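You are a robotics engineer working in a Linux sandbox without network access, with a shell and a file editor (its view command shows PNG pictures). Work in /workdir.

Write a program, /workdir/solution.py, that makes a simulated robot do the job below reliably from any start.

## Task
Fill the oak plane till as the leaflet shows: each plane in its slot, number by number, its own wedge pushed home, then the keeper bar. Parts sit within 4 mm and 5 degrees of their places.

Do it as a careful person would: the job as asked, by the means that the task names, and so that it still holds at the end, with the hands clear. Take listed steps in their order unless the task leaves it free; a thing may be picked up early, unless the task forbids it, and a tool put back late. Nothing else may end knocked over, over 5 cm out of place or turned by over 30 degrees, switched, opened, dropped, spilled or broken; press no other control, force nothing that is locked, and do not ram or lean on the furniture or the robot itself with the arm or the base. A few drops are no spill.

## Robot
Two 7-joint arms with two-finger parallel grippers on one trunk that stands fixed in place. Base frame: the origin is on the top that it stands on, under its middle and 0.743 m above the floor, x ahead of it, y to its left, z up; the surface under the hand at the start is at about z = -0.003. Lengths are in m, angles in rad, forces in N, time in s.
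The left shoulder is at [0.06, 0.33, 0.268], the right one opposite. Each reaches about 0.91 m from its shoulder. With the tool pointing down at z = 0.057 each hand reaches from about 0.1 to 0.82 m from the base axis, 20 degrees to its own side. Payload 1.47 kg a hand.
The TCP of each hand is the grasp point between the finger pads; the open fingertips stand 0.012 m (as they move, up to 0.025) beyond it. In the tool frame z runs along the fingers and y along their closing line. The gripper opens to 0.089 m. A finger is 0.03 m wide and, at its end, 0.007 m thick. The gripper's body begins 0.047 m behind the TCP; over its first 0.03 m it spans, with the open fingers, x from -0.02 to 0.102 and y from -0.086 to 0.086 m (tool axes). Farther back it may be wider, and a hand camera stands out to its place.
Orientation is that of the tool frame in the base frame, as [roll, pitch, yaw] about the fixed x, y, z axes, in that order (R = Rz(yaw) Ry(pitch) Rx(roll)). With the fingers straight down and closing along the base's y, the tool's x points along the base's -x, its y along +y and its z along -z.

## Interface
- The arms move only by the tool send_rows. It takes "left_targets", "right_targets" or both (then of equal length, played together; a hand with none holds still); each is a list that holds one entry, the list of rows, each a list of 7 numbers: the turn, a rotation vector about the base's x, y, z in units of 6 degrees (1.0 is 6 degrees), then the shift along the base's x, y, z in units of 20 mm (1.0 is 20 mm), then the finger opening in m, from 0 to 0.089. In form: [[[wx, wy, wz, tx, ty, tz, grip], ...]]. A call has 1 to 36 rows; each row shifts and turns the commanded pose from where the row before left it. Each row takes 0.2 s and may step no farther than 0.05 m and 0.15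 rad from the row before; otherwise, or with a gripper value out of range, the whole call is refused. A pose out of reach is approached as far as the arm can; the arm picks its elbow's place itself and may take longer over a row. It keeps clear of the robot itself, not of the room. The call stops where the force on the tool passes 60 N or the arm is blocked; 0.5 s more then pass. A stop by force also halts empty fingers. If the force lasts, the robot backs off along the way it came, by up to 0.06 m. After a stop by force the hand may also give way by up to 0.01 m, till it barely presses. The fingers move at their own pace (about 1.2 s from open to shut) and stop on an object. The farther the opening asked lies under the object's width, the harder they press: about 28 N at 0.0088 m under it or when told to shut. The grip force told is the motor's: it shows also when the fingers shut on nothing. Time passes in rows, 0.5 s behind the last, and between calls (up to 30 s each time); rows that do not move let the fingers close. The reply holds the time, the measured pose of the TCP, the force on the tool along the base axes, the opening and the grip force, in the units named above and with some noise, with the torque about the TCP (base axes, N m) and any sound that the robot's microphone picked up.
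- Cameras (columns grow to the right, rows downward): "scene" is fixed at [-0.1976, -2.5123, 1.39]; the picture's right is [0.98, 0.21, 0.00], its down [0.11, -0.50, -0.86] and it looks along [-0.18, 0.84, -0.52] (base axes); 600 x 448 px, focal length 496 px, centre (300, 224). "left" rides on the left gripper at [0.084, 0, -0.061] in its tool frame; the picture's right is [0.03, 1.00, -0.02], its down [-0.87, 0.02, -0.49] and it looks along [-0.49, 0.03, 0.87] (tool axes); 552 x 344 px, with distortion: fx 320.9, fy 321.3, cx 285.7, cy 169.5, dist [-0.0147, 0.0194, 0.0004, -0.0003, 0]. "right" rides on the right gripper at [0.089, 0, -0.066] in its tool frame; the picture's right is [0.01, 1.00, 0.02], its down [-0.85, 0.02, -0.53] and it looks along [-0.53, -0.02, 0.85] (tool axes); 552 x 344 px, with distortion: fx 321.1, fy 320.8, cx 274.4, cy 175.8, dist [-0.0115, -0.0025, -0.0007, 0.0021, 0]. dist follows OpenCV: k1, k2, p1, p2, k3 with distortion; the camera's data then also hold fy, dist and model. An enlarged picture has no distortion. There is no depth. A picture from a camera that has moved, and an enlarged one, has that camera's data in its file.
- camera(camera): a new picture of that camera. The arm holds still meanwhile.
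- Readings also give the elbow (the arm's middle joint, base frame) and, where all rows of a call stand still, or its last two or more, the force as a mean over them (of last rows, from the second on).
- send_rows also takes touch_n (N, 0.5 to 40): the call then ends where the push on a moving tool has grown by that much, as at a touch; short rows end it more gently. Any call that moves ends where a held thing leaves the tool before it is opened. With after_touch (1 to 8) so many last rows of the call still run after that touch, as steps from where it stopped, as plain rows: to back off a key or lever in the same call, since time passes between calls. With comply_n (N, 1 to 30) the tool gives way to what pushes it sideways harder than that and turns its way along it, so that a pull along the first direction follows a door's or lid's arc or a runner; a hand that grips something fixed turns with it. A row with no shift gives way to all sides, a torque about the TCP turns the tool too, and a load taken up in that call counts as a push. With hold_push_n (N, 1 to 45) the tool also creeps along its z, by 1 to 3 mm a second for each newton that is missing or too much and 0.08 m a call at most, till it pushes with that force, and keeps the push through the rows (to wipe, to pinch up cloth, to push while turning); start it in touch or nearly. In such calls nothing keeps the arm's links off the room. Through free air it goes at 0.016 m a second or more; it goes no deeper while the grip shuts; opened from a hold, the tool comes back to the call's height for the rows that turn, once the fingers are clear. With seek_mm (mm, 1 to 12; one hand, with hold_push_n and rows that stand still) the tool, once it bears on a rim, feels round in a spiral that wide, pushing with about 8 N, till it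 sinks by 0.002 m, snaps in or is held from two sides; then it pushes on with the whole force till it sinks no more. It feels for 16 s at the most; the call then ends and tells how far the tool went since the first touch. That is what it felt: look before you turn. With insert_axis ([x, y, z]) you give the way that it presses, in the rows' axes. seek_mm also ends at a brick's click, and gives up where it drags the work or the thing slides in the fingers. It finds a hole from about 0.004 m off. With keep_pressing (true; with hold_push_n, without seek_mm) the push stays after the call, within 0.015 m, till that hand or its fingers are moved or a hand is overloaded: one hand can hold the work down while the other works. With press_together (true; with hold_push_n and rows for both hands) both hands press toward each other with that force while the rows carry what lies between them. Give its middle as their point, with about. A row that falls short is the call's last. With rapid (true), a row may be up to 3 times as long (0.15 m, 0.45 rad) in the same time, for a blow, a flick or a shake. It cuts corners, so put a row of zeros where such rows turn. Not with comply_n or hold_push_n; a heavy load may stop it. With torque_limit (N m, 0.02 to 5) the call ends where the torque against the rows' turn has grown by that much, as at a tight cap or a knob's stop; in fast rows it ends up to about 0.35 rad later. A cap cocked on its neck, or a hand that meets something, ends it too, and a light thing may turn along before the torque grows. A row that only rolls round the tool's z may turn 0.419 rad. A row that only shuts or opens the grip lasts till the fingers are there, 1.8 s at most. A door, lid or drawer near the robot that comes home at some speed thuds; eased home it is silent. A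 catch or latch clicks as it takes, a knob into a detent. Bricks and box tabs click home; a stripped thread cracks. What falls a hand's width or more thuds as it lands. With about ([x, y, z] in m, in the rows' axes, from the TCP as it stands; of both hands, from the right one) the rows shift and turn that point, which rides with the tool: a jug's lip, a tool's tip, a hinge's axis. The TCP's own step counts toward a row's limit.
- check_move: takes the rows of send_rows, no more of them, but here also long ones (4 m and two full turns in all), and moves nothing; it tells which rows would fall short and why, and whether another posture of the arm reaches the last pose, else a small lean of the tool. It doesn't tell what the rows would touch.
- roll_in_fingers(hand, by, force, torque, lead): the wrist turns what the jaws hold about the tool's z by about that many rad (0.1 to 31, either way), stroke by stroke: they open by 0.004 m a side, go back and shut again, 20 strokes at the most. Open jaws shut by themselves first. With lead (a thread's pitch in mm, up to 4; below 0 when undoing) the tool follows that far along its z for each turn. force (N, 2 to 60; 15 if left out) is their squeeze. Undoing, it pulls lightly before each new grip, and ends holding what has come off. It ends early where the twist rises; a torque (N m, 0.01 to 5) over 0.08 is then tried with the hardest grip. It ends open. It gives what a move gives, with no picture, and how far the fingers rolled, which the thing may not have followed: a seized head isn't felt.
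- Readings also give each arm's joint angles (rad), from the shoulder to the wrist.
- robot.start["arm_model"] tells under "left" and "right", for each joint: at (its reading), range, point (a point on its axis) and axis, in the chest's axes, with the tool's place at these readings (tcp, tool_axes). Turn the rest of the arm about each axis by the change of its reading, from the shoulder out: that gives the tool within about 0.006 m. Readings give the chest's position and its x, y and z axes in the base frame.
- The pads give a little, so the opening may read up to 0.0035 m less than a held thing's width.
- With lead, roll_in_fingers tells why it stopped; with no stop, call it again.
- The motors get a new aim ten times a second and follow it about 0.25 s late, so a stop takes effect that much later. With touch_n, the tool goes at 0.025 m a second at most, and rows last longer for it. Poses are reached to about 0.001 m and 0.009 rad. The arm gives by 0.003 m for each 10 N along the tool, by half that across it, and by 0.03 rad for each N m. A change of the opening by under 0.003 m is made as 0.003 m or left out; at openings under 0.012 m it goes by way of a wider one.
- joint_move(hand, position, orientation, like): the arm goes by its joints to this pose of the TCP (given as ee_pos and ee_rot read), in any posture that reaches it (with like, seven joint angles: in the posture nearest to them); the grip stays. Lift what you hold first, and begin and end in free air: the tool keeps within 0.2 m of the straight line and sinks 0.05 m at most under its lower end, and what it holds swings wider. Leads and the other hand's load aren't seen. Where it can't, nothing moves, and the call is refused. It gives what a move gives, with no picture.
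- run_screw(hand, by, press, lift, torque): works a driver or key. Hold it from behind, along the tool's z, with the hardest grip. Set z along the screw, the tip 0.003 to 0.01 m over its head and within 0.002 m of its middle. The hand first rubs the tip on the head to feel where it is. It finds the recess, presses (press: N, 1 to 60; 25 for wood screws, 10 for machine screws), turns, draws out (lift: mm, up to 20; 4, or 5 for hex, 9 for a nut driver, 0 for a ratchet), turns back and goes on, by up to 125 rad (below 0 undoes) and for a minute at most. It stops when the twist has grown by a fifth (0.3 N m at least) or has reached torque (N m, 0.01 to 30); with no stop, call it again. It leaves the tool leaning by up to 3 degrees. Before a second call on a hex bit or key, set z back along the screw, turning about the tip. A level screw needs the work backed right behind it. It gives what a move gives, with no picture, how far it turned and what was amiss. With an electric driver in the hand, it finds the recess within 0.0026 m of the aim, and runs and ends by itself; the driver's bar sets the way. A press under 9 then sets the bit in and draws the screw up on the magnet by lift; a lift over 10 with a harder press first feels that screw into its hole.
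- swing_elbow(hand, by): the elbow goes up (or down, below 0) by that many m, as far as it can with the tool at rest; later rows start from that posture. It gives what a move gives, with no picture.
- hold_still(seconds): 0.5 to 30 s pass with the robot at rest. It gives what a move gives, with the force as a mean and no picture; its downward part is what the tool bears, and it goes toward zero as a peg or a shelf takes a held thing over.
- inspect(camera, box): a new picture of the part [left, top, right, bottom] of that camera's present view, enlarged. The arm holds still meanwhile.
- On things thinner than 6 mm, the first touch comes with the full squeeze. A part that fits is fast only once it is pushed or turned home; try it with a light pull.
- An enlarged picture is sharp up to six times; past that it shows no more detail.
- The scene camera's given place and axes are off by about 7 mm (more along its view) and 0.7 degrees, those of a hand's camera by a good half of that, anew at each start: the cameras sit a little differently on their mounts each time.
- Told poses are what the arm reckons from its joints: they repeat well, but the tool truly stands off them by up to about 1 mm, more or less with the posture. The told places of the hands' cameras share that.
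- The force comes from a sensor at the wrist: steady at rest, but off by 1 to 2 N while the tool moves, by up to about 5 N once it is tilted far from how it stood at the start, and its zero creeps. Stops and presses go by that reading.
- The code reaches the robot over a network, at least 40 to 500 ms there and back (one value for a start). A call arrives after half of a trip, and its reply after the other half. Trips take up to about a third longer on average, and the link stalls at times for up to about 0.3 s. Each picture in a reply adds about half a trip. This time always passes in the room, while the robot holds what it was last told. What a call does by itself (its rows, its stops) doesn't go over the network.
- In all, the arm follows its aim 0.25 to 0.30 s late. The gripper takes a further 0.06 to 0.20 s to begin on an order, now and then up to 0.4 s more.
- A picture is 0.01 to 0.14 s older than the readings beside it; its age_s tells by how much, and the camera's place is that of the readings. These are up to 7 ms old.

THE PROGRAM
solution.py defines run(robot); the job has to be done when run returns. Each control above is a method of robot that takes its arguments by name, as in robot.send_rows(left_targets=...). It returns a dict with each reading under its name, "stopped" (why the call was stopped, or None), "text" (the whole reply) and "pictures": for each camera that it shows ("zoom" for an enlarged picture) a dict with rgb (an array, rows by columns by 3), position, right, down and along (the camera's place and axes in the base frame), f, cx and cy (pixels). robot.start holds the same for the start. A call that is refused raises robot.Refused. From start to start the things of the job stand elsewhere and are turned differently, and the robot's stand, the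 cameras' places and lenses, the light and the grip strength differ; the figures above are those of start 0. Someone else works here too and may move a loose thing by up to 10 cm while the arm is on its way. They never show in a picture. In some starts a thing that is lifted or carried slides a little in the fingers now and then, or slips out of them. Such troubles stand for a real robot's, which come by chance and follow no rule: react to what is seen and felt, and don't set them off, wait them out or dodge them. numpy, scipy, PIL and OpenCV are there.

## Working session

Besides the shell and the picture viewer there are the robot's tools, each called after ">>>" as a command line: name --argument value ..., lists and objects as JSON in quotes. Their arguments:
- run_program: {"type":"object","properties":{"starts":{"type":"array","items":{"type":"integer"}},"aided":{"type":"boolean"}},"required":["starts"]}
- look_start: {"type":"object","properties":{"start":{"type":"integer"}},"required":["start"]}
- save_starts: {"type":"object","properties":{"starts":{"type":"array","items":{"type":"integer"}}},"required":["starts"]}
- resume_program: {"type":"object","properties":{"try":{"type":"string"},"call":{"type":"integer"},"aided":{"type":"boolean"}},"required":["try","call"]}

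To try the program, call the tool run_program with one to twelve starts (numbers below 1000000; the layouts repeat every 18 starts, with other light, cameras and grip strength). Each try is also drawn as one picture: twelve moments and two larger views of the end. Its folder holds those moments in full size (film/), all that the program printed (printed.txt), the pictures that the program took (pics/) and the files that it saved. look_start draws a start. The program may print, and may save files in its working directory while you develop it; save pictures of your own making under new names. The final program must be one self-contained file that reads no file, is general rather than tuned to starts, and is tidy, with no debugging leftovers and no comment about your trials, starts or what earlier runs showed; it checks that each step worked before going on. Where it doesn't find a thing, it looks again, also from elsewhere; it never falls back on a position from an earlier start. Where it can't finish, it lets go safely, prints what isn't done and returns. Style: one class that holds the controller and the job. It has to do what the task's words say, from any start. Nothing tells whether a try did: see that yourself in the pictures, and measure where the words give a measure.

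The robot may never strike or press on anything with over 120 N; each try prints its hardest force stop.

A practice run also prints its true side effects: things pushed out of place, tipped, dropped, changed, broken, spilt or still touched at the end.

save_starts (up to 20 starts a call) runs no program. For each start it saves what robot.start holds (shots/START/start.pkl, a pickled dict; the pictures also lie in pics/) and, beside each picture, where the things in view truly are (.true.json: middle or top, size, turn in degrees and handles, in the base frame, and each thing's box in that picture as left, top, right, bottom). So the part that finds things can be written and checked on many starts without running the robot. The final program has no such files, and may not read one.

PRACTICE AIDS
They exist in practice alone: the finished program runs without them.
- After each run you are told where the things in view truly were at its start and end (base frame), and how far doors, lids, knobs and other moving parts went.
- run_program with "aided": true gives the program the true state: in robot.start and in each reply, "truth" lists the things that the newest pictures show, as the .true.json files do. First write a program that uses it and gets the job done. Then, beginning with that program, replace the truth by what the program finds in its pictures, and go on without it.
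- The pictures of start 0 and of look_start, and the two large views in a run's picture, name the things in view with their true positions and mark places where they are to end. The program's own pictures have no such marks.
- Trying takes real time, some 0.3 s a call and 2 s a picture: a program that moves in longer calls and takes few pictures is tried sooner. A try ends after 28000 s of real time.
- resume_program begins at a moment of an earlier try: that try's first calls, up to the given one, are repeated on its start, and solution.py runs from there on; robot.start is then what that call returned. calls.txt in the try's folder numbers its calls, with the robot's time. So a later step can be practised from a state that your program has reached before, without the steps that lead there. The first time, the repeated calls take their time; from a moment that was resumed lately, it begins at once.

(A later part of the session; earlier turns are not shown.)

```bash
cd /workdir; cat src/a*.py src/b*.py
```

```text
"""Fills the oak plane till: the five planes, their wedges, then the keeper bar.

Things are found by fitting edge models of them to the pictures of the hand cameras. Poses are
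4 x 4 matrices in the base frame. The drawings are in mm at nominal size; their common scale,
the height of the top and the errors of the cameras are measured anew at each start.
"""
import itertools
from contextlib import suppress
from functools import partial
from types import SimpleNamespace as Record

import cv2
import numpy as np
from scipy.spatial.transform import Rotation

MM = 0.001
DEG = np.pi / 180
HANDS = ("left", "right")
UP = np.array([0.0, 0.0, 1.0])
DOWN = np.diag([-1.0, 1.0, -1.0])
WIDE_OPEN = 0.089
MAST = (-0.06, 0.0)
REACH = 0.85
CEILING = 0.3
LEAST_ELBOW_BEND = 0.95
LEAST_WRIST_BEND = 0.3
MOST_FOREARM_TWIST = 2.1
HOVER = 0.022
LIFT = 0.04
GIVE = 0.0003
WALL_MARGIN = 0.005
UPPER_ARM_SPHERES = 4
HAND_SPHERES = 7
ATTEMPTS = 8

# The share of a thing's edges that a picture has to show, and the score that counts as a find.
SEEN = {"plane": 0.5, "wedge": 0.5, "keeper": 0.5, "till": 0.4}
SURE = 0.65
FOUND = 0.72

# From where the free hand watches a part go in: distance, yaw from straight across, and tilt.
VIEWS = {"plane": (0.3, 0, 45), "wedge": (0.28, 15, 50), "keeper": (0.36, 35, 45)}

# Grips: their places along the part and their depths (mm), each with how little it is liked, and their leans.
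GRIPS = {"plane": ({along: abs(along) / 20 for along in range(-60, 61, 12)}, {24: 0, 18: 0.7, 13: 2.5, 6: 5}, range(-30, 31, 15)),
         "wedge": ({4: 0, 22: 2}, {13: 0}, range(-40, 51, 10)),
         "blade": ({40: 0, 55: 0.5, 70: 1.5}, {13: 0, 8: 2}, range(-45, 31, 15)),
         "keeper": ({along: abs(along) / 12 for along in range(-80, 81, 20)}, {18: 0, 9: 2}, range(-30, 31, 15))}

# Planes: x runs from the heel, which bears the number, to the toe; z = 0 is the sole.
COLOURS = ("black", "orange", "cream", "red", "brown")
PLANE_WIDTHS = (20, 25, 30, 35, 40)
PLANE_HEIGHT = 68
MORTISE = (-24.0, -8.8)
BED_MOUTH = -22.0
BED_ANGLE = 55 * DEG

# Wedges: x runs from the middle of the head to the tip; z = 0 is the edge that lies on the bed.
WEDGE_WIDTHS = (8, 9.5, 11, 12.5, 14)
WEDGE_REACH = 108
HEAD_RADIUS = 11
HOME_DEPTH = 62.3
GROOVE_FLOOR = 8
GROOVE_PITCH = 42
REST_TOP = 14

# Till: x runs from the numbered rail to the pins, y to the left; z = 0 is its foot.
SLOT_X = 3.2
SLOT_Y = (108.0, 64.0, 15.0, -39.0, -98.0)
SLOT_FLOOR = 20
TILL_RIM = 42
POST_TOP = 88.7
PIN = (71.2, 128.8, 112)
KEEPER_HEIGHT = 14

# How parts may lie: rolls and pitches (degrees), heights of the lowest point (mm), and the spread of a fit.
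STANDING = Record(rolls=(0,), pitches=(0,), heights=(0,), spread=(2, 2, 0.5, 0, 0, 1))
SHELVED = Record(rolls=(0,), pitches=(0,), heights=(0, GROOVE_FLOOR), spread=STANDING.spread)
FALLEN = Record(rolls=(0, 90, -90, 180), pitches=(0,), spread=STANDING.spread,
                heights=(0, GROOVE_FLOOR, REST_TOP, TILL_RIM, SLOT_FLOOR + PLANE_HEIGHT))
LEANING = Record(rolls=range(-150, 181, 30), pitches=(0, 8, -8, 20, -20), heights=(0, REST_TOP), spread=(2, 2, 4, 8, 4, 1))

# Colours against the green mat, as logarithms (red / green, green / blue, brightness), and their spread.
TINTS = {"black": ((0.21, -0.11, -0.7), (0.05, 0.08, 0.42)), "orange": ((0.55, 0.26, 0.05), (0.08, 0.17, 0.4)),
         "cream": ((0.24, 0.0, 0.55), (0.05, 0.07, 0.35)), "red": ((0.8, -0.02, -0.1), (0.11, 0.18, 0.3)),
         "brown": ((0.38, 0.01, -0.12), (0.06, 0.1, 0.3)), "oak": ((0.32, 0.08, 0.3), (0.05, 0.08, 0.3)),
         "paper": ((0.16, -0.22, 0.7), (0.06, 0.1, 0.3)), "mat": ((0, 0, 0), (0.05, 0.08, 0.4))}


# ---------------------------------------------------------------- geometry

def turn(vector):
    return cv2.Rodrigues(np.asarray(vector, float))[0]


def turn_of(matrix):
    return cv2.Rodrigues(matrix[:3, :3])[0].ravel()


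def frame(position=(0, 0, 0), rotation=np.eye(3)):
    pose = np.eye(4)
    pose[:3, :3] = rotation
    pose[:3, 3] = position
    return pose


def level(position, yaw):
    return frame(position, turn(yaw * UP))


def moved(pose, shift):
    return frame(pose[:3, 3] + shift, pose[:3, :3])


def raised(pose, height):
    return moved(pose, max(height - pose[2, 3], 0) * UP)


def close(first, second, millimetres, degrees):
    difference = inverse(first) @ second
    return norm(difference[:3, 3]) < millimetres * MM and norm(turn_of(difference)) < degrees * DEG


def inverse(pose):
    return np.linalg.inv(pose)


def apply(pose, points):
    return np.asarray(points) @ pose[:3, :3].T + pose[:3, 3]


def heading(pose):
    return np.arctan2(pose[1, 0], pose[0, 0])


def wrap(angle):
    return (angle + np.pi) % (2 * np.pi) - np.pi


def norm(vectors):
    return np.linalg.norm(vectors, axis=-1)


def nudge(change):
    """A pose from three shifts and a rotation vector."""
    return frame(change[:3], turn(change[3:6]))


def pointing(yaw, lean=0.0):
    """The tool's orientation: its camera trails along yaw, and its fingers lean ahead by lean."""
    return turn(yaw * UP) @ turn([0, -lean, 0]) @ DOWN


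def lean_and_yaw(pose):
    """Splits the tool's orientation into a lean from straight down (rotation vector) and a yaw."""
    axis = np.cross(-UP, pose[:3, 2])
    lean = axis / max(norm(axis), 1e-9) * np.arctan2(norm(axis), -pose[2, 2])
    return lean, heading(turn(-lean) @ pose[:3, :3] @ DOWN)


def between(start, goal, step, angle=0.14, spin=0.0, bow=0.0, eased=False):
    """Tool poses along a line, ends included. It may bow out along x; the yaw turns by the angle nearest to spin."""
    (lean, yaw), (last_lean, last_yaw) = lean_and_yaw(start), lean_and_yaw(goal)
    shift, tip, spin = (goal - start)[:3, 3], last_lean - lean, spin + wrap(last_yaw - yaw - spin)
    count = max(norm(abs(shift) + [np.pi * abs(bow), 0, 0]) / step, (norm(tip) + abs(spin)) / angle, 0.5)
    shares = np.linspace(0, 1, int(np.ceil(count)) + 1)
    if eased:
        shares = np.r_[0, np.cumsum(np.convolve(np.diff(shares), np.ones(3) / 3))]
    return np.array([frame(start[:3, 3] + t * shift + [bow * np.sin(np.pi * t), 0, 0],
                           turn(lean + t * tip) @ pointing(yaw + t * spin)) for t in shares])


def way_out(tool):
    """The most upward direction in which the fingers slide off what lies between them."""
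    way = UP - tool[2, 1] * tool[:3, 1]
    return way / norm(way)


def as_spheres(points):
    return np.c_[points, np.zeros(len(points))]


def other_hand(hand):
    return HANDS[1 - HANDS.index(hand)]


def carried(poses, spheres):
    """Where spheres that ride with the tool are at each of its poses."""
    centres = spheres[:, :3] @ poses[:, :3, :3].transpose(0, 2, 1) + poses[:, None, :3, 3]
    return np.dstack([centres, np.tile(spheres[:, 3], (len(poses), 1))])


# ---------------------------------------------------------------- shapes

def rectangle(left, right, low, high):
    return [(left, low), (right, low), (right, high), (left, high)]


def arc(x, y, radius, first, last, count):
    angles = np.linspace(first, last, count) * DEG
    return [(x + radius * np.cos(a), y + radius * np.sin(a)) for a in angles]


def prism(outline, axis, low, high):
    """A convex, anticlockwise outline drawn out along an axis.

    Gives its edges (two ends and the normals of the two faces) and its bounding planes.
    """
    corners = np.insert(np.array(outline, float), axis, 0, axis=1)
    sides = np.roll(outline, -1, axis=0) - np.array(outline)
    normals = np.insert(sides[:, ::-1] * [1, -1] / norm(sides)[:, None], axis, 0, axis=1)
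    along = np.eye(3)[axis]
    low, high = sorted((low, high))
    edges = []
    for i, (a, b) in enumerate(zip(corners, np.roll(corners, -1, axis=0))):
        edges.append([a + low * along, b + low * along, normals[i], -along])
        edges.append([a + high * along, b + high * along, normals[i], along])
        edges.append([a + low * along, a + high * along, normals[i], normals[i - 1]])
    planes = np.vstack([np.c_[normals, (normals * corners).sum(1)], [*along, high], [*-along, -low]])
    return np.array(edges), planes


def box(x, y, z):
    return prism(rectangle(*sorted(x), *sorted(y)), 2, *z)


def marking(outline, axis, height):
    """The rim of a hole in the face that lies at that height along the axis."""
    corners = np.insert(np.array(outline, float), axis, height, axis=1)
    normal = np.eye(3)[axis] * np.sign(height)
    return np.array([[a, b, normal, normal / 2] for a, b in zip(corners, np.roll(corners, -1, axis=0))])


def make_shape(prisms, markings=(), scale=1.0, step=10):
    """Joins prisms into a shape in metres: long lines, short edges, convex solids and points inside."""
    lines = np.concatenate([edges for edges, _ in prisms] + list(markings))
    pieces = []
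    for a, b, first, second in lines:
        cuts = np.linspace(a, b, int(np.ceil(norm(b - a) / step)) + 1)
        pieces += [[p, q, first, second] for p, q in zip(cuts, cuts[1:])]
    edges = np.array(pieces)
    for _, planes in prisms:
        for out, back in ((2, 3), (3, 2)):
            beside = edges[:, :2].mean(1) + 0.3 * edges[:, out] - 0.05 * edges[:, back]
            edges = edges[(beside @ planes[:, :3].T > planes[:, 3]).any(1)]
    edges[:, :2] *= scale * MM
    lines[:, :2] *= scale * MM
    points = edges[:, :2].mean(1)
    low, high = lines[:, 0].min(0), lines[:, 0].max(0)
    solids = [planes * [1, 1, 1, scale * MM] for _, planes in prisms]
    inside = low + (high - low) * (np.arange(1, 200)[:, None] * [0.8192, 0.6710, 0.5497] % 1)
    return Record(edges=edges, lines=lines, points=points, middle=(low + high) / 2, size=high - low,
                  solids=solids, core=inside[clearance(inside, solids) < -1.5 * MM][:24])


def till_shape(scale):
    rim, floor, neck = TILL_RIM, SLOT_FLOOR, TILL_RIM - 4
    front, back, side = SLOT_X - 96.4, SLOT_X + 96.4, 138
    prisms = [box((-114.3, 114.3), (-side, side), (0, floor)),
              prism([(-114.3, floor), (front, floor), (front, neck), (front - 2.5, rim), (-114.3, rim)],
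                    1, -side, side),
              prism([(back, floor), (114.3, floor), (114.3, rim), (back + 2.5, rim), (back, neck)],
                    1, -side, side)]
    slots = [(y - width / 2 - 0.8, y + width / 2 + 0.8) for y, width in zip(SLOT_Y, PLANE_WIDTHS)]
    for right, left in zip([s[1] for s in slots] + [-side], [side] + [s[0] for s in slots]):
        outline = [(right, floor), (left, floor)]
        outline += [(left, rim)] if left == side else [(left, neck), (left - 2.5, rim)]
        outline += [(right, rim)] if right == -side else [(right + 2.5, rim), (right, neck)]
        prisms.append(prism(outline, 0, front, back))
    for sign in (1, -1):
        prisms.append(box((PIN[0] - 12, PIN[0] + 12), (sign * 121.8, sign * 136.3), (rim, POST_TOP)))
        prisms.append(prism(arc(PIN[0], sign * PIN[1], 4, 0, 336, 15), 2, POST_TOP, PIN[2] - 2.5))
    floors = [marking(rectangle(front, back, *slot), 2, floor) for slot in slots]
    return make_shape(prisms, floors, scale, step=20)


def plane_shape(index, scale):
    half, slit, top = PLANE_WIDTHS[index] / 2, WEDGE_WIDTHS[index] / 2 + 0.55, PLANE_HEIGHT
    outline = [(-95, 0), (95, 0)] + arc(87, top - 8, 8, 0, 90, 5) + arc(-81, top - 14, 14, 90, 180, 5)
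    holes = [marking(rectangle(*MORTISE, -slit, slit), 2, top)]
    holes += [marking(arc(20, 23, 10, 0, 315, 8), 1, y) for y in (half, -half)]
    return make_shape([prism(outline, 1, -half, half)], holes, scale, step=14)


def wedge_shape(index, scale):
    half = WEDGE_WIDTHS[index] / 2
    outlines = ([(25.3, 0), (WEDGE_REACH, 0), (WEDGE_REACH, 1.9), (25.3, 16.4)], rectangle(0, 25.3, 0, 11.4),
                arc(0, HEAD_RADIUS, HEAD_RADIUS, -90, 247.5, 16))
    return make_shape([prism(outline, 1, -half, half) for outline in outlines], scale=scale)


def keeper_shape(scale):
    outline = (arc(139, 8, 4, 0, 90, 5) + arc(-139, 8, 4, 90, 180, 5)
               + arc(-139, -8, 4, 180, 270, 5) + arc(139, -8, 4, 270, 360, 5))
    holes = [marking(arc(x, 0, 4.8, 0, 330, 12), 2, z)
             for x in (PIN[1], -PIN[1]) for z in (KEEPER_HEIGHT, -0.01)]
    return make_shape([prism(outline, 2, 0, KEEPER_HEIGHT)], holes, scale, step=16)


def leaflet_shape(_scale):
    """The leaflet on its stand, which has one size; x runs from its lower edge to the back."""
    return make_shape([prism([(0, 0), (193, 0), (135, 265)], 1, -210, 210)], step=30)


def fingertip(opening):
    """How far the fingertips stand beyond the TCP: the fingers swing on links."""
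    return np.sqrt(0.055 ** 2 - (opening / 2 - 0.009) ** 2) - 0.030


def finger_shape(opening):
    """The front ends of the fingers in the tool frame: a pad on a plate, either side."""
    tip, gap = fingertip(opening) / MM, opening / MM / 2
    prisms = []
    for half, end, radius, inner, outer in ((15, tip - 1, 2.5, 0.1, 1.4), (16, tip, 3, 1.4, 7.1)):
        outline = ([(-half, tip - 20), (half, tip - 20)] + arc(half - radius, end - radius, radius, 0, 90, 5)
                   + arc(radius - half, end - radius, radius, 90, 180, 5))
        prisms += [prism(outline, 1, sign * (gap + inner), sign * (gap + outer)) for sign in (1, -1)]
    shape = make_shape(prisms, step=4.1)
    shape.edges = shape.edges[shape.points[:, 2] > (tip - 19) * MM]
    return shape


def finger_boxes(opening):
    """Boxes that cover the fingers in a picture."""
    tip, gap = fingertip(opening), opening / 2
    return [box((-0.017, 0.018), (sign * (gap - 0.0005), sign * (gap + thick)), (-0.07, end))
            for sign in (1, -1) for thick, end in ((0.009, tip + 0.001), (0.016, tip - 0.010), (0.04, tip - 0.04))]


def finger_solids(opening):
    return [planes for _, planes in finger_boxes(opening)]


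def hand_spheres(opening, camera):
    """Spheres (x, y, z, radius) in the tool frame that stand for the fingers, gripper and camera."""
    tip, gap = fingertip(opening), opening / 2
    half = [(x, y, tip - depth, 0) for depth in np.arange(0, 0.051, 0.005)
            for x in np.linspace(-1, 1, 5) * (0.016 if depth else 0.014) for y in (gap, gap + 0.007 + 0.5 * depth)]
    half += [(x, gap + 0.016, tip - depth, 0) for depth in (0.008, 0.013) for x in (-0.008, 0, 0.008)]
    half += [(0, gap + 0.024, tip - 0.061, 0.02), (0, gap / 2 + 0.035, -0.075, 0.024), (0, 0.02, -0.1, 0.04)]
    middle = [(0, 0, -0.135, 0.042), (0, 0, -0.17, 0.044), (0, 0, -0.205, 0.047), (0, 0, -0.24, 0.052),
              (-0.045, 0, -0.1, 0.026), (*apply(camera, [0, 0, -0.008]), 0.02), (0.07, 0, -0.1, 0.018)]
    return np.vstack([half, np.array(half) * [1, -1, 1, 1], middle])


def arm_spheres(poses, places, radii=(0.055, 0.055, 0.055)):
    """Coarse spheres along an upper arm, forearm, wrist and hand, for each of the arm's postures."""
    links = ((1, 2, UPPER_ARM_SPHERES), (3, 5, 7), (5, 6, 2))
    arm = [np.insert(np.linspace(places[:, a], places[:, b], count, axis=1), 3, radius, axis=2)
           for (a, b, count), radius in zip(links, radii)]
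    hand = np.array([(0, 0, -0.24, 0.05), (0, 0, -0.17, 0.045), (0, 0, -0.11, 0.05), (0.085, 0, -0.075, 0.025),
                     (0, 0.04, -0.055, 0.03), (0, -0.04, -0.055, 0.03), (0, 0, -0.01, 0.025)])
    return np.hstack(arm + [carried(poses, hand)])


def clearance(points, solids):
    """How far each point lies outside the solids, or a little less; below zero inside."""
    return np.min([(points @ s[:, :3].T - s[:, 3]).max(-1) for s in solids], axis=0)


def hidden(points, eye, solids):
    """Which points have one of the solids between them and the eye."""
    blocked = np.zeros(len(points), bool)
    for planes in solids:
        near = points @ planes[:, :3].T - planes[:, 3] + 0.2 * MM
        far = eye @ planes[:, :3].T - planes[:, 3] + 0.2 * MM
        crossing = near / (near - far - 1e-12)
        enters = np.where(near > far, crossing, 0).max(1).clip(0, None)
        blocked |= enters < np.where(near <= far, crossing, 1).min(1).clip(None, 1)
    return blocked


# ---------------------------------------------------------------- pictures

def told_pose(picture):
    axes = np.array([picture["right"], picture["down"], picture["along"]]).T
    return frame(picture["position"], Rotation.from_matrix(axes).as_matrix())


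def make_view(picture, **details):
    """A picture freed of distortion and grain, with its camera's data."""
    focal = np.array([picture["f"], picture.get("fy", picture["f"])], np.float32)
    centre = np.array([picture["cx"], picture["cy"]], np.float32) - 0.5
    image = np.asarray(picture["rgb"], np.float32)
    if "dist" in picture:
        lens = np.array([[focal[0], 0, centre[0]], [0, focal[1], centre[1]], [0, 0, 1]], float)
        maps = cv2.initUndistortRectifyMap(lens, np.array(picture["dist"]), None, lens, image.shape[1::-1], cv2.CV_32FC1)
        image = cv2.remap(image, *maps, cv2.INTER_CUBIC, borderMode=cv2.BORDER_REPLICATE).clip(0, 255)
    return Record(image=cv2.GaussianBlur(image, (0, 0), 0.7), focal=focal, centre=centre,
                  told=told_pose(picture), **details)


def project(view, points):
    """Pixels of points that are given in the camera's frame."""
    return points[..., :2] / np.maximum(points[..., 2:], 1e-3) * view.focal + view.centre


def in_picture(view, pixels):
    return ((pixels > 3) & (pixels < np.array(view.image.shape[1::-1]) - 4)).all(-1)


def sample(image, pixels):
    grid = pixels.reshape(-1, pixels.shape[-2], 2).astype(np.float32)
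    values = cv2.remap(image, grid, None, cv2.INTER_LINEAR, borderMode=cv2.BORDER_REPLICATE)
    return values.reshape(pixels.shape[:-1] + image.shape[2:])


def greenness(colours):
    return np.log(colours + 10) @ [-0.5, 1, -0.5]


def unobstructed(view, points, screens):
    """Which points of the camera's frame are seen; screens are solids with their poses there."""
    seen = in_picture(view, project(view, points))
    for solids, pose in screens:
        back = inverse(pose)
        seen[seen] = ~hidden(apply(back, points[seen]), back[:3, 3], solids)
    return seen


def facing(edges, eye):
    """Which edges show from the eye: creases on the near side, rounded faces at their outline."""
    sides = np.einsum("ij,ikj->ik", eye - edges[:, :2].mean(1), edges[:, 2:]) > 0
    rounded = (edges[:, 2] * edges[:, 3]).sum(1) > 0.9
    return np.where(rounded, sides[:, 0] ^ sides[:, 1], sides.any(1))


def visible_edges(view, shape, pose, screens):
    """The ends of the short edges that are seen of a shape at that pose in the camera's frame."""
    eye = inverse(pose)[:3, 3]
    ends = shape.edges[facing(shape.edges, eye), :2]
    pixels = project(view, apply(pose, ends))
    ends = ends[in_picture(view, pixels).all(1) & (norm(pixels[:, 1] - pixels[:, 0]) > 0.7)]
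    ends = ends[~hidden(ends.mean(1), eye, shape.solids)]
    return ends[unobstructed(view, apply(pose, ends.reshape(-1, 3)), screens).reshape(-1, 2).all(1)]


def firmness(contrast):
    """From a relative change of colour per pixel to a belief in an edge, 0 to 1."""
    return contrast ** 2 / (contrast ** 2 + 0.035 ** 2)


def scan(view, pixels, reach):
    """Looks for edges of the picture across each short edge, up to reach pixels either way.

    Edges of a rare direction, such as the ends of a long part, get more weight.
    """
    run = pixels[:, 1] - pixels[:, 0]
    normals = run[:, ::-1] * [-1, 1] / norm(run)[:, None]
    steps = np.arange(-np.ceil(reach) - 2, np.ceil(reach) + 3)
    along = np.linspace(0.1, 0.9, 7)[:, None, None]
    grid = pixels[:, :1, None] + run[:, None, None] * along + normals[:, None, None] * steps[:, None]
    profile = sample(view.image, grid).mean(1)
    slope = norm(profile[:, 2:] - profile[:, :-2]) / 2
    before, here, after = slope[:, :-2], slope[:, 1:-1], slope[:, 2:]
    peak = (here > before) & (here >= after)
    offsets = steps[2:-2] + peak * 0.5 * (before - after) / np.minimum(before - 2 * here + after, -1e-6)
    weights = np.minimum(norm(run), 6) / 6
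    directions = normals.T * weights @ normals / weights.sum() + 0.1 * np.eye(2)
    return Record(normals=normals, offsets=offsets, lengths=norm(run),
                  weights=weights * 0.7 * (normals @ inverse(directions) * normals).sum(1),
                  belief=peak * firmness(here / (profile[:, 2:-2].mean(2) + 25)))


def best_shift(scans, slopes, random):
    """A random search for the change of parameters that lays most edges on edges of the pictures."""
    count = slopes[0].shape[1]
    tries = np.zeros((1, count))
    for width in (1.2, 0.4, 0.15):
        tries = np.repeat(tries, 600 // len(tries), axis=0)
        tries[1:] += width * random.standard_normal((len(tries) - 1, count))
        score, total = np.zeros(len(tries)), 0.0
        for found, slope in zip(scans, slopes):
            size = found.belief.shape[1]
            blur = max(0.8, 0.25 * width * np.median(norm(slope)))
            table = cv2.GaussianBlur(found.belief, (0, 1), blur) * blur * 2.5
            columns = np.rint(tries @ slope.T + size // 2).astype(int).clip(0, size - 1)
            score += np.minimum(table, 1)[np.arange(len(slope)), columns] @ found.weights
            total += found.weights.sum()
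        tries = tries[np.argsort(0.002 * (tries ** 2).sum(1) - score / total)[:12]]
    return tries[0]


def align(place, spread, reaches, searches=0):
    """Finds the parameters that lay shapes on their pictures.

    place(parameters) lists (view, shape, pose in the camera's frame, screens); spread is how far
    each parameter is expected to be off. Random searches come first, then one robust
    least-squares step for each reach, the distance in mm within which an edge is looked for.
    """
    spread = np.asarray(spread, float)
    basis = np.diag(spread)[spread > 0]
    state = np.zeros(len(basis))
    random = np.random.default_rng(0)
    for reach in [None] * searches + list(reaches):
        nudged = [place(state @ basis + 1e-3 * row) for row in basis]
        scans, slopes, rows = [], [], []
        for k, (view, shape, pose, screens) in enumerate(place(state @ basis)):
            ends = visible_edges(view, shape, pose, screens)
            if len(ends) < 3:
                continue
            points = apply(pose, ends)
            pixels = project(view, points)
            motion = np.stack([project(view, apply(n[k][2], ends)).mean(1) - pixels.mean(1) for n in nudged], 1) * 1e3
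            if reach is None:
                span = min(3 * np.sqrt((motion ** 2).sum((1, 2))).mean() + 2, 150)
            else:
                span = max(1.6, reach * MM * view.focal[0] / points[..., 2].mean())
            found = scan(view, pixels, span)
            scans.append(found)
            slopes.append((motion * found.normals[:, None]).sum(2))
            nearest = np.arange(len(ends)), (found.belief * np.exp(-(found.offsets / span) ** 2)).argmax(1)
            weights = found.belief[nearest] * np.minimum(found.lengths, 12) / 12
            rows.append(np.c_[found.offsets[nearest], weights, np.full(len(ends), span / 2)])
        if not scans:
            break
        if reach is None:
            state += best_shift(scans, slopes, random)
            continue
        slope, (offsets, weights, tolerance) = np.vstack(slopes), np.vstack(rows).T
        step = np.zeros_like(state)
        for _ in range(5):
            weighted = slope.T * weights / (1 + ((slope @ step - offsets) / tolerance) ** 2) ** 2
            step = np.linalg.solve(weighted @ slope + np.eye(len(state)), weighted @ offsets - state)
        state += step
    return state @ basis


def support(placed, tolerance=1.0):
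    """The share of the visible edges that the pictures show within tolerance mm, and their amount."""
    found_weight, total = 0.0, 0.0
    for view, shape, pose, screens in placed:
        points = apply(pose, visible_edges(view, shape, pose, screens))
        if len(points):
            span = max(1.0, tolerance * MM * view.focal[0] / points[..., 2].mean())
            found = scan(view, project(view, points), 2 * span)
            found_weight += (found.belief * np.exp(-0.5 * (found.offsets / span) ** 2)).max(1) @ found.weights
            total += found.weights.sum()
    return found_weight / (total + 3), total


def prepare_search(view):
    """Adds the picture's straight lines, its edges in eight directions and its likeness to each colour."""
    tone = np.log(view.image + 20)
    red, green, blue = cv2.split(tone)
    segments = [np.zeros((0, 2, 2))]
    for channel in (130 * (tone.mean(2) - 3.7), 128 + 300 * (red - green), 128 + 250 * (green - blue)):
        lines = cv2.createLineSegmentDetector(quant=1.0).detect(channel.clip(0, 255).astype(np.uint8))[0]
        if lines is not None:
            segments.append(lines.reshape(-1, 2, 2))
    view.segments = np.concatenate(segments)
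    smooth = cv2.GaussianBlur(view.image, (0, 0), 0.8)
    shade = 8 * (smooth.mean(2, keepdims=True) + 25)
    across, down = (cv2.Sobel(smooth, cv2.CV_32F, *order) / shade for order in ((1, 0), (0, 1)))
    slopes = [norm(np.cos(a) * across + np.sin(a) * down) for a in np.arange(8, dtype=np.float32) * np.pi / 8]
    view.edge_maps = np.array([cv2.dilate(firmness((slopes[k - 4] - slopes[k]).clip(0, None)), np.ones((3, 3)))
                               for k in range(8)])
    tint = np.log(view.image + 5) @ np.array([[1, -1, 0], [0, 1, -1], [1 / 3] * 3], np.float32).T
    green = greenness(view.image)
    tint -= np.median(tint[green >= min(0.6 * np.percentile(green, 97), green.max())], axis=0)
    view.likeness = {colour: np.exp(-(tint - np.float32(middle)) ** 2 @ np.float32(spread) ** -2 / 8)
                     for colour, (middle, spread) in TINTS.items()}
    return view


def rays_of_lines(view, camera):
    """The directions, in the base frame, to both ends of the picture's straight lines."""
    rays = np.dstack([(view.segments - view.centre) / view.focal, np.ones((len(view.segments), 2))])
    rays = rays @ camera[:3, :3].T
    return rays[(rays[..., 2] < -0.3).all(1)]


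def poses_on_lines(view, camera, shape, rest, step):
    """Poses, resting like rest, in which a long edge of the shape lies on a line of the picture."""
    rays, eye, places = rays_of_lines(view, camera), camera[:3, 3], [np.zeros((0, 3))]
    lengths = norm(shape.lines[:, 1] - shape.lines[:, 0])
    for line in shape.lines[lengths > 0.8 * lengths.max()]:
        ends, normals = apply(rest, line[:2]), line[2:] @ rest[:3, :3].T
        length = norm((ends[1] - ends[0])[:2])
        for pair in (rays, rays[:, ::-1]):
            hits = eye[:2] + pair[..., :2] * ((ends[:, 2] - eye[2]) / pair[..., 2])[..., None]
            hits = hits @ [1, 1j]
            seen = abs(hits[:, 1] - hits[:, 0])
            way = (hits[:, 1] - hits[:, 0]) / seen
            spin = way * length / ((ends[1] - ends[0]) @ [1, 1j, 0])
            toward = (eye @ [1, 1j, 0] - hits.mean(1)) / spin
            toward = np.c_[toward.real, toward.imag, np.full(len(toward), eye[2] - ends[0, 2])]
            keep = (seen > 0.3 * length) & (seen < 1.7 * length) & (toward @ normals.T > 0).any(1)
            slides = np.arange(-0.4 * length, 0.4 * length, step)
            origin = (hits.mean(1) - spin * (ends.mean(0) @ [1, 1j, 0]))[:, None] + way[:, None] * slides
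            keep = keep[:, None] & (abs(slides) < abs(length - seen)[:, None] / 2 + 2 * step)
            places.append(np.c_[origin[keep].real, origin[keep].imag, np.angle(spin)[keep.nonzero()[0]]])
    places = np.vstack(places)
    places = places[np.unique(np.rint(places / (step / 2, step / 2, 0.02)) @ [1e7, 1e3, 1], return_index=True)[1]]
    poses = np.tile(np.eye(4), (len(places), 1, 1))
    poses[:, 0, 0] = poses[:, 1, 1] = np.cos(places[:, 2])
    poses[:, 1, 0], poses[:, 0, 1] = np.sin(places[:, 2]), -np.sin(places[:, 2])
    poses[:, :2, 3] = places[:, :2]
    return poses @ rest


def pixels_at(view, poses, points):
    """The pixels of a shape's points for each of many poses in the camera's frame."""
    poses, points = poses.astype(np.float32), points.astype(np.float32)
    return project(view, points @ poses[:, :3, :3].transpose(0, 2, 1) + poses[:, None, :3, 3])


def cells(view, pixels):
    column, row = np.moveaxis((pixels + 0.5).clip(0, np.array(view.image.shape[1::-1], np.float32) - 1), -1, 0)
    return row.astype(int), column.astype(int)


def tint_votes(view, poses, thing):
    """For each pose how many points of the thing show in its colour, and how many are in view."""
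    cell = cells(view, pixels_at(view, poses, thing.shape.core))
    return np.array([(view.likeness[thing.colour][cell] * view.free[cell]).sum(1), view.free[cell].sum(1)])


def edge_votes(view, poses, thing):
    """For each pose how many edges of the thing show in the picture, and how many should."""
    edges = thing.shape.edges[(thing.shape.edges[:, 2] * thing.shape.edges[:, 3]).sum(1) < 0.9]
    edges = edges[np.random.default_rng(0).permutation(len(edges))[:120]]
    first, second = (pixels_at(view, poses, edges[:, k]) for k in (0, 1))
    run, cell = second - first, cells(view, (first + second) / 2)
    direction = np.rint(np.arctan2(run[..., 1], run[..., 0]) * 8 / np.pi).astype(int) % 8
    eyes = inverse(poses)[:, :3, 3]
    front = [eyes @ edges[:, k].T > (edges[:, 0] * edges[:, k]).sum(1) for k in (2, 3)]
    weights = (front[0] | front[1]) * view.free[cell] * np.minimum(np.hypot(run[..., 0], run[..., 1]), 6) / 6
    return np.array([(view.edge_maps[(direction, *cell)] * weights).sum(1), weights.sum(1)])
```

```bash
cd /workdir; cat src/c*.py src/d*.py
```

```text
# ---------------------------------------------------------------- the robot and its job

class TillFiller:
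    """Controls both arms and does the job. A step that fails raises RuntimeError and is tried anew."""

    def __init__(self, robot):
        self.robot = robot
        self.readings = robot.start
        self.chest = np.array(robot.start["chest position"])
        self.arms = {hand: Record(**{key: np.array(value) for key, value in robot.start["arm_model"][hand].items()})
                     for hand in HANDS}
        self.mounts = {hand: inverse(self.tool(hand)) @ told_pose(robot.start["pictures"][hand]) for hand in HANDS}
        self.camera_errors = {hand: np.eye(4) for hand in HANDS}
        self.openings = {hand: WIDE_OPEN for hand in HANDS}
        self.aims = {hand: self.tool(hand) for hand in HANDS}
        self.held = {hand: None for hand in HANDS}
        self.parked = {hand: False for hand in HANDS}
        self.shunned = {hand: [] for hand in HANDS}
        self.top, self.walls = -0.003, []
        self.first_views, self.finger_views, self.mat_views = [], [], []
        self.till = self.new_thing("oak", "till", till_shape)
        self.leaflet = self.new_thing("paper", "leaflet", leaflet_shape)
        self.planes = [self.new_thing(colour, "plane", plane_shape, i) for i, colour in enumerate(COLOURS)]
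        self.wedges = [self.new_thing(colour, "wedge", wedge_shape, i) for i, colour in enumerate(COLOURS)]
        self.keeper = self.new_thing("oak", "keeper", keeper_shape)
        self.parts = self.planes + self.wedges + [self.keeper]
        self.things = self.parts + [self.till, self.leaflet]
        self.set_scale(1.0)

    @staticmethod
    def new_thing(colour, kind, drawing, index=None):
        return Record(name=f"{colour} {kind}", kind=kind, index=index, colour=colour,
                      draw=drawing if index is None else partial(drawing, index),
                      pose=None, near=None, in_hand=None, done=False, tight=False, tried=[])

    def set_scale(self, scale):
        self.scale, self.unit = scale, scale * MM
        for thing in self.things:
            thing.shape = thing.draw(scale)

    # ------------------------------------------------------------ readings and kinematics

    def tool(self, hand):
        rotation = Rotation.from_euler("xyz", self.readings[f"{hand}_ee_rot"])
        return frame(self.readings[f"{hand}_ee_pos"], rotation.as_matrix())

    def joints(self, hand):
        return np.array(self.readings[f"{hand}_joint angles"])

    def force(self, hand):
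        return np.array(self.readings.get(f"{hand}_mean force", self.readings[f"{hand}_contact_force"]))

    def gap(self, hand):
        return self.readings[f"{hand}_gripper_width"]

    def chain(self, hand, joints):
        """The tool's pose, and a point on each joint's axis and its direction."""
        arm, pose, points, axes = self.arms[hand], frame(self.chest), [], []
        for point, axis, angle in zip(arm.point, arm.axis, joints - arm.at):
            points.append(apply(pose, point))
            axes.append(pose[:3, :3] @ axis)
            rotation = turn(axis * angle)
            pose = pose @ frame(point - rotation @ point, rotation)
        return pose @ frame(arm.tcp, arm.tool_axes.T), np.array(points), np.array(axes)

    def track(self, hand, joints, poses, moving=np.ones(7)):
        """The joint angles with which the arm would follow the poses, or None."""
        angles = []
        for goal in poses:
            for _ in range(8):
                pose, points, axes = self.chain(hand, joints)
                error = np.r_[goal[:3, 3] - pose[:3, 3], 0.3 * turn_of(goal[:3, :3] @ pose[:3, :3].T)]
                if norm(error) < 0.3 * MM:
                    break
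                jacobian = np.vstack([np.cross(axes, pose[:3, 3] - points).T, 0.3 * axes.T]) * moving
                joints = joints + jacobian.T @ np.linalg.solve(jacobian @ jacobian.T + 1e-4 * np.eye(6), error)
            else:
                return None
            angles.append(joints)
        return np.array(angles)

    def posture(self, hand, goal):
        """The joint angles that reach a pose with the elbow up, or None."""
        arm = self.arms[hand]
        wrist = apply(goal, [0, 0, -0.25]) - arm.point[0]
        joints = np.array([np.sign(arm.axis[0, 2]) * np.arctan2(wrist[1], wrist[0]), 0, 0, 2, 0, np.pi - 2, 0])
        spin = lean_and_yaw(goal)[1] - lean_and_yaw(self.chain(hand, joints)[0])[1]
        joints[6] = -np.sign(arm.axis[6] @ arm.tool_axes[2]) * spin
        way = between(self.chain(hand, joints)[0], goal, 0.15, angle=0.5)
        angles = self.track(hand, joints, way, moving=np.arange(7) != 2)
        return None if angles is None else wrap(angles[-1])

    # ------------------------------------------------------------ planning

    def body(self, hand, opening, load=None, in_hand=None):
        """Spheres in the tool frame for a hand and what it carries."""
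        spheres = hand_spheres(opening, self.mounts[hand])
        if load is None:
            return spheres
        return np.vstack([spheres, as_spheres(apply(in_hand, load.shape.points))])

    def present_body(self, hand):
        load = self.held[hand]
        return self.body(hand, max(self.gap(hand), self.openings[hand]), load, load and load.in_hand)

    def room(self, spheres, ignored=()):
        """How far each sphere in the base frame is from the top, the walls and the things, up to 0.1 m."""
        centres, radii = spheres[..., :3], spheres[..., 3]
        free = np.minimum(0.1, centres[..., 2] - radii - self.top + 3 * MM)
        for wall in self.walls:
            free = np.minimum(free, centres @ wall[:3] - wall[3] - radii - WALL_MARGIN)
        for thing in self.things:
            if thing.pose is None or any(thing is other for other in ignored):
                continue
            local = apply(inverse(self.pose_of(thing)), centres)
            distance = norm((abs(local - thing.shape.middle) - thing.shape.size / 2).clip(0, None))
            near = distance - radii < 0.03
            distance[near] = clearance(local[near], thing.shape.solids)
            free = np.minimum(free, distance - radii)
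        return free

    def own_room(self, hand, poses, places, body, other_joints):
        """How far the forearm, the hand and its load stay from the robot's columns, mast and other arm."""
        other = other_hand(hand)
        fixed = [(*self.arms[side].point[0, :2], z, 0.068) for side in HANDS for z in np.arange(0, 0.3, 0.04)]
        fixed += [(*MAST, z, 0.06) for z in np.arange(0, 0.8, 0.05)]
        other_pose, other_places, _ = self.chain(other, self.joints(other) if other_joints is None else other_joints)
        spheres = np.vstack([fixed, arm_spheres(other_pose[None], other_places[None], (0.125, 0.075, 0.06))[0]])
        coarse = body[(body[:, 3] > 0) | (np.arange(len(body)) % 7 == 0)]
        moving = np.hstack([arm_spheres(poses, places)[:, UPPER_ARM_SPHERES:], carried(poses, coarse)])[:, :, None]
        return (norm(moving[..., :3] - spheres[:, :3]) - moving[..., 3] - spheres[:, 3]).min((1, 2))

    def leg(self, hand, angles, body, ignored, curve=None, other_joints=None):
        """A stretch of a move through these joint angles with the room it has; None if the arm can't."""
        if angles is None:
            return None
        poses, places, _ = map(np.array, zip(*(self.chain(hand, joints) for joints in angles)))
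        limits = self.arms[hand].range
        slack = np.minimum(angles - limits[:, 0], limits[:, 1] - angles).min(1)
        apart = self.own_room(hand, poses, places, body, other_joints)
        if slack[-1] < 0.04 or slack.min() < 0 or apart.min() < min(0, apart[0] - 5 * MM):
            return None
        if any(close(pose, poses[-1], 15, 8) for pose in self.shunned[hand]):
            return None
        ignored = [*ignored, self.held[hand]]
        room = np.minimum(self.room(carried(poses, body), ignored).min(1),
                          self.room(arm_spheres(poses, places)[:, :-HAND_SPHERES], ignored).min(1))
        return Record(goal=poses[-1], joints=angles[-1], apart=apart[-1], room=room, curve=curve)

    def stance(self, hand, pose, body, ignored=(), other_joints=None):
        """The arm holding its tool at a pose, as a leg; None if it can't do so without touching anything."""
        joints = self.posture(hand, pose)
        if (joints is None or joints[3] < LEAST_ELBOW_BEND or abs(joints[4]) > MOST_FOREARM_TWIST
                or joints[5] < LEAST_WRIST_BEND):
            return None
        leg = self.leg(hand, joints[None], body, ignored, other_joints=other_joints)
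        return leg if leg and leg.room[0] > 0 and leg.apart > 5 * MM else None

    def line(self, hand, joints, goal, body, ignored=(), **curve):
        """A leg on which the tool follows a line to the goal."""
        angles = self.track(hand, joints, between(self.chain(hand, joints)[0], goal, 0.015, **curve))
        return self.leg(hand, angles, body, ignored, curve)

    def swing(self, hand, joints, last, body, ignored):
        """A leg on which the joints turn evenly to the last angles."""
        count = int(abs((last - joints) * [4, 4, 3, 4, 2, 2, 1]).max() / 0.15) + 2
        return self.leg(hand, np.linspace(joints, last, count), body, ignored)

    def crossings(self, hand, joints, goal, body, load):
        """Ways across to the goal, each a list of legs: by the joints with an empty hand, else level."""
        last = self.posture(hand, goal)
        if last is None:
            return
        if not load:
            yield [self.swing(hand, joints, last, body, [])]
        short_way = wrap(lean_and_yaw(goal)[1] - lean_and_yaw(self.chain(hand, joints)[0])[1])
        for bow, spin in itertools.product((0, -0.07, -0.14, 0.07), (short_way, short_way - np.copysign(2 * np.pi, short_way))):
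            yield [self.line(hand, joints, goal, body, [load], bow=bow, spin=spin)]
        hub = self.posture(hand, frame([0.33, 0.6 * self.arms[hand].point[0, 1], goal[2, 3]], pointing(np.pi)))
        stops = [joints, np.r_[hub[:6], joints[6]], np.r_[hub[:6], last[6]], last]
        yield [self.swing(hand, a, b, body, [load]) for a, b in zip(stops, stops[1:])]

    def route(self, hand, joints, goal, body, load=None):
        """Legs that lead from these joint angles up, across and down to the goal, touching nothing; or None."""
        start, there = self.chain(hand, joints)[0], self.stance(hand, goal, body, [load])
        if not there or there.room[0] < 2 * MM:
            return None
        lowest = min((body[:, :3] @ pose[2, :3] - body[:, 3]).min() for pose in (start, goal))
        height = max(start[2, 3], self.top + 0.1 - lowest if norm((goal - start)[:2, 3]) > 0.05 else 0)
        heights = np.unique(np.minimum(height + np.array([0, 0.025, 0.05, 0.08, 0.12, 0.18]), CEILING))
        for cramped, height in itertools.product((False, True), heights):
            rise = self.line(hand, joints, raised(start, height), body, [load])
            if not rise or rise.room.min() < min(0.012, rise.room[0] - MM):
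                continue
            for legs in filter(all, self.crossings(hand, rise.joints, raised(goal, height), body, load)):
                wanted = min(0.02, legs[0].room[0] - MM, legs[-1].room[-1] - MM)
                if wanted < 0.02 and not cramped:
                    break
                if min(leg.room.min() for leg in legs) >= wanted:
                    descent = self.line(hand, legs[-1].joints, goal, body, [load])
                    if descent and descent.room.min() >= min(0.012, there.room[0] - MM):
                        return [rise, *legs, descent]
        return None

    # ------------------------------------------------------------ moving

    def rows(self, hand, poses):
        poses = [self.aims[hand], *poses]
        return [np.r_[turn_of(b[:3, :3] @ a[:3, :3].T) / (6 * DEG), (b - a)[:3, 3] / 0.02, self.openings[hand]].tolist()
                for a, b in zip(poses, poses[1:])]

    def note(self, hand, reply, aim):
        """Keeps the readings, and the commanded pose, which the arm meets only to about a millimetre."""
        self.readings = reply
        miss = inverse(aim) @ self.tool(hand)
        shift, spin = (error * max(0.2, 1 - play / (norm(error) + 1e-9))
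                       for error, play in ((miss[:3, 3], 1.2 * MM), (turn_of(miss), 0.01)))
        self.aims[hand] = self.tool(hand) if reply["stopped"] else aim @ frame(shift, turn(spin))
        self.parked[hand] = False
        load = self.held[hand]
        if load and (self.gap(hand) < 3 * MM or "left the tool" in (reply["stopped"] or "")):
            self.forget(load)
            self.held[hand] = None
            raise RuntimeError(f"the {load.name} slipped out of the {hand} hand")
        return reply["stopped"]

    def send(self, hand, poses, **options):
        """Moves the tool through the poses, a row each. Tells why it was stopped, if it was."""
        for part in np.array_split(poses, -(-len(poses) // 36)):
            reply = self.robot.send_rows(**{f"{hand}_targets": [self.rows(hand, part)]}, **options)
            if self.note(hand, reply, part[-1]):
                break
        return self.readings["stopped"]

    def glide(self, hand, goal, step=0.012, **options):
        """A straight move. Tells why it was stopped, if it was."""
        return self.send(hand, between(self.aims[hand], goal, step)[1:], **options)

    def move(self, hand, goal, rest=0):
        """A straight move through free air, and so many rows at rest."""
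        poses = [*between(self.aims[hand], goal, 0.012)[1:], *[goal] * rest]
        if self.send(hand, poses) or not close(self.tool(hand), goal, 6, 3):
            raise RuntimeError(f"the {hand} arm didn't get there: {self.readings['stopped'] or 'it fell short'}")

    def swing_to(self, hand, leg):
        with suppress(self.robot.Refused):
            reply = self.robot.joint_move(
                hand=hand, position=leg.goal[:3, 3].tolist(), like=leg.joints.tolist(),
                orientation=Rotation.from_matrix(leg.goal[:3, :3]).as_euler("xyz").tolist())
            return self.note(hand, reply, leg.goal)
        return None

    def follow(self, hand, legs):
        """Goes along the legs and tells whether the arm got there. A goal that it declines is shunned."""
        for leg in legs:
            if close(self.aims[hand], leg.goal, 2, 1) and abs(leg.joints - self.joints(hand)).max() < 0.2:
                continue
            if leg.curve is None:
                stopped = self.swing_to(hand, leg)
            else:
                step = 0.04 if leg.room.min() > 0.015 else 0.015
                stopped = self.send(hand, between(self.aims[hand], leg.goal, step, eased=True, **leg.curve)[1:])
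            if stopped or not close(self.tool(hand), leg.goal, 6, 3):
                self.shunned[hand].append(leg.goal)
                if stopped:
                    raise RuntimeError(f"the {hand} arm didn't get there: {stopped}")
                return False
        return True

    def go(self, hand, goal):
        """Goes to a pose if it can be reached freely, and tells whether it was."""
        legs = self.route(hand, self.joints(hand), goal, self.present_body(hand), self.held[hand])
        return legs is not None and self.follow(hand, legs)

    def travel(self, hand, goals):
        """Goes to the first of these poses that can be reached freely."""
        if not any(self.go(hand, goal) for goal in goals):
            raise RuntimeError(f"the {hand} arm has no free way")

    def set_fingers(self, hand, opening):
        if self.openings[hand] != opening:
            self.openings[hand] = float(np.clip(opening, 0, WIDE_OPEN))
            self.send(hand, [self.aims[hand]])

    def park(self, hand):
        """Takes a hand up and out of the way."""
        if not self.parked[hand]:
            side = self.arms[hand].point[0, 1]
            self.travel(hand, [frame([0.27, side * out, 0.48], pointing(-np.sign(side) * 100 * DEG))
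                               for out in (1.5, 1.3, 1.1, 0.9)])
            self.parked[hand] = True

    # ------------------------------------------------------------ measuring

    def eye(self, hand):
        return self.tool(hand) @ self.mounts[hand] @ self.camera_errors[hand]

    def camera_of(self, view):
        return view.told @ self.camera_errors[view.hand]

    def shoot(self, hand, around=None, margin=0.012):
        """A picture from a hand's camera, enlarged to the points around, if any are given."""
        if around is None:
            picture = self.robot.camera(camera=hand)["pictures"][hand]
        else:
            lens = self.robot.start["pictures"][hand]
            size = np.array(lens["rgb"].shape[1::-1])
            points = apply(inverse(self.eye(hand)), around)
            low, high = (((points[:, :2] + side) / points[:, 2:].clip(0.01) * lens["f"] + (lens["cx"], lens["cy"]))
                         for side in (-margin, margin))
            low = low.min(0).clip(0, size - 60)
            frame_box = np.r_[low, high.max(0).clip(low + 60, size)].astype(int).tolist()
            picture = self.robot.inspect(camera=hand, box=frame_box)["pictures"]["zoom"]
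        return self.view_of(hand, picture)

    def view_of(self, hand, picture):
        tool = told_pose(picture) @ inverse(self.mounts[hand])
        other = other_hand(hand)
        return make_view(picture, hand=hand, fingers=[(tool, self.gap(hand)), (self.tool(other), self.gap(other))])

    def vantage(self, hand, point, distance, yaw, tilt):
        """The tool pose from which the camera sees a point, tilted from straight down along yaw."""
        mount = self.mounts[hand]
        rotation = pointing(yaw, tilt + 5 * DEG - np.arctan2(-mount[0, 2], mount[2, 2]))
        return frame(point - distance * pointing(yaw, tilt)[:, 2] - rotation @ mount[:3, 3], rotation)

    def aim_camera(self, hand, point, distance, yaw, tilt):
        """Aims an empty hand's camera at a point, about from that distance and these angles (degrees)."""
        ways = itertools.product((0, 0.06, 0.12), (0, 20, -20, 40, -40, 65, -65, 90, -90, 180), (0, -12, 12, -25, 25))
        ways = sorted(ways, key=lambda way: way[0] / 0.05 + min(abs(way[1]) / 20, 3.5) + abs(way[2]) / 10)
        self.travel(hand, (self.vantage(hand, point, distance + farther, (yaw + aside) * DEG, (tilt + lower) * DEG)
                           for farther, aside, lower in ways))
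        self.set_fingers(hand, WIDE_OPEN)

    def look_at(self, hand, point, distance, yaw, tilt):
        self.park(other_hand(hand))
        self.aim_camera(hand, point, distance, yaw, tilt)

    def nearest_hand(self, point):
        return "left" if point[1] > 0.11 else "right"

    def pose_of(self, thing):
        """A thing's pose, be it at rest or in a hand."""
        for hand in HANDS:
            if self.held[hand] is thing:
                return self.tool(hand) @ thing.in_hand
        return thing.pose

    def middle_of(self, thing):
        return apply(self.pose_of(thing), thing.shape.middle)

    def outline_of(self, thing):
        return apply(self.pose_of(thing), thing.shape.points)

    def forget(self, thing):
        """Drops a pose that no longer holds, and keeps only where to begin looking."""
        if thing is self.till or thing.done:
            self.till.near = self.middle_of(self.till)
        elif thing.pose is not None:
            thing.near, thing.pose = self.middle_of(thing), None

    def move_till(self, pose):
        """Takes a new pose of the till, along with all that sits in it."""
        change = pose @ inverse(self.till.pose)
        for thing in self.things:
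            if thing.done or thing is self.till:
                thing.pose = change @ thing.pose

    def screens(self, view, target=None):
        """The solids that may hide the target in a view, with their poses in the camera's frame."""
        to_camera = inverse(self.camera_of(view))
        screens = [(finger_solids(opening), to_camera @ tool) for tool, opening in view.fingers]
        for thing in self.things:
            if thing is not target and thing.pose is not None:
                pose = to_camera @ self.pose_of(thing)
                if in_picture(view, project(view, apply(pose, thing.shape.points))).any():
                    screens.append((thing.shape.solids, pose))
        return screens

    def fit(self, thing, guess, views, spread, pivot=None, searches=1, reaches=(4, 2.5, 1.5, 1)):
        """Fits a thing's pose to views, the till's along with the planes that sit in it.

        The spread (mm, degrees) is in the axes of the pivot.
        """
        pivot = level(apply(guess, thing.shape.middle), heading(guess)) if pivot is None else pivot
        members = [(thing, guess)] + [(plane, guess @ inverse(thing.pose) @ plane.pose)
                                      for plane in self.planes if plane.done and thing is self.till]
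        setups = [(view, member.shape, inverse(self.camera_of(view)) @ pivot, inverse(pivot) @ pose,
                   self.screens(view, member)) for view in views for member, pose in members]

        def place(change):
            motion = nudge(change)
            return [(view, shape, seen @ motion @ local, screens) for view, shape, seen, local, screens in setups]

        change = align(place, np.array(spread) * np.repeat([MM, DEG], 3), reaches, searches)
        share, amount = support(place(change))
        return Record(pose=pivot @ nudge(change) @ inverse(pivot) @ guess, share=share, amount=amount)

    def measure(self, thing, views, spread):
        """Takes a resting thing's pose anew from views, which have to show it about where it was."""
        found = self.fit(thing, thing.pose, views, spread)
        if found.share < SURE:
            farther = self.fit(thing, thing.pose, views, np.multiply(spread, (4, 4, 1, 1, 1, 3)), searches=2)
            found = farther if farther.share > found.share + 0.05 else found
        if found.share < SEEN[thing.kind]:
            self.forget(thing)
            raise RuntimeError(f"the {thing.name} isn't where it was")
        if thing is self.till:
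            self.move_till(found.pose)
        thing.pose = found.pose

    def register(self, view, thing):
        """Corrects a view's camera so that it shows a thing exactly where that is taken to be."""
        found = self.fit(thing, thing.pose, [view], (0.8, 0.8, 0.5, 0.1, 0.1, 0.2), searches=0, reaches=(2, 1.2, 0.7))
        view.told = thing.pose @ inverse(found.pose) @ view.told

    def measure_in_hand(self, hand, views):
        """Finds how a part sits in the fingers, between which it may slide and pitch."""
        part, tool, best = self.held[hand], self.tool(hand), None
        for play, pitch in ((2, 0), (6, 0), (12, 0), (12, 25), (12, -25)):
            guess = tool @ frame(rotation=turn([0, pitch * DEG, 0])) @ part.in_hand
            found = self.fit(part, guess, views, (play, 0.8, play, 0.3, play, 0.3), tool, 1 + play // 4, (2, 1.2, 0.7))
            if best is None or found.share > best.share + 0.03:
                best = found
            if best.share > SURE and play > 2:
                break
        if best.share < SEEN[part.kind]:
            raise RuntimeError(f"the {part.name} has shifted too far in the fingers")
        part.in_hand = inverse(tool) @ best.pose

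    def calibrate_on_fingers(self, hand):
        """Finds where a camera truly sits from pictures of the fingertips, and returns these."""
        half = self.gap(hand) / 2
        views = [self.shoot(hand, apply(self.tool(hand), [[0.008, y, 0.002]]), 0.028) for y in (half, -half)]
        fingers = finger_shape(self.gap(hand))

        def place(start, shift=0):
            return [(view, fingers, inverse(self.mounts[hand] @ frame(start + shift)), []) for view in views]

        starts = np.array(list(itertools.product((-6, 0, 6), (-6, 0, 6), (-18, -9, 0, 9, 18)))) * MM
        shifts = [start + align(partial(place, start), [0.003] * 3, (2, 1, 0.6, 0.4), searches=1) for start in starts]
        self.camera_errors[hand] = frame(max(shifts, key=lambda shift: support(place(shift), 0.3)[0]))
        return views

    def calibrate_on_till(self, finger_views, till_views):
        """Finds the cameras' errors, the common scale and the height of the top, all at once."""
        fingers = finger_shape(self.gap("left"))
        screens = [self.screens(view, self.till) for view in till_views]

        def unpack(change):
            errors, tills = {}, {}
            for hand, own in zip(HANDS, change[2:].reshape(2, 10)):
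                errors[hand] = self.camera_errors[hand] @ nudge(own)
                tills[hand] = self.till.pose @ level(own[6:9] + change[0] * UP, own[9])
            return errors, tills, 1 + change[1]

        def place(change):
            errors, tills, growth = unpack(change)
            placed = [(view, fingers, inverse(self.mounts[view.hand] @ errors[view.hand]), []) for view in finger_views]
            for view, hiding in zip(till_views, screens):
                pose = inverse(view.told @ errors[view.hand]) @ tills[view.hand] @ np.diag([growth] * 3 + [1])
                placed.append((view, self.till.shape, pose, hiding))
            return placed

        spread = [0.005, 0.03] + 2 * ([0.001] * 3 + [0.005] * 3 + [0.003, 0.003, 0.0001, 0.01])
        change = align(place, spread, (6, 4, 3, 2, 1.5, 1))
        self.camera_errors, tills, growth = unpack(change)
        self.top += change[0]
        self.till.pose = tills["left"]
        self.set_scale(self.scale * growth)
        return support(place(change)[len(finger_views):])[0]
```

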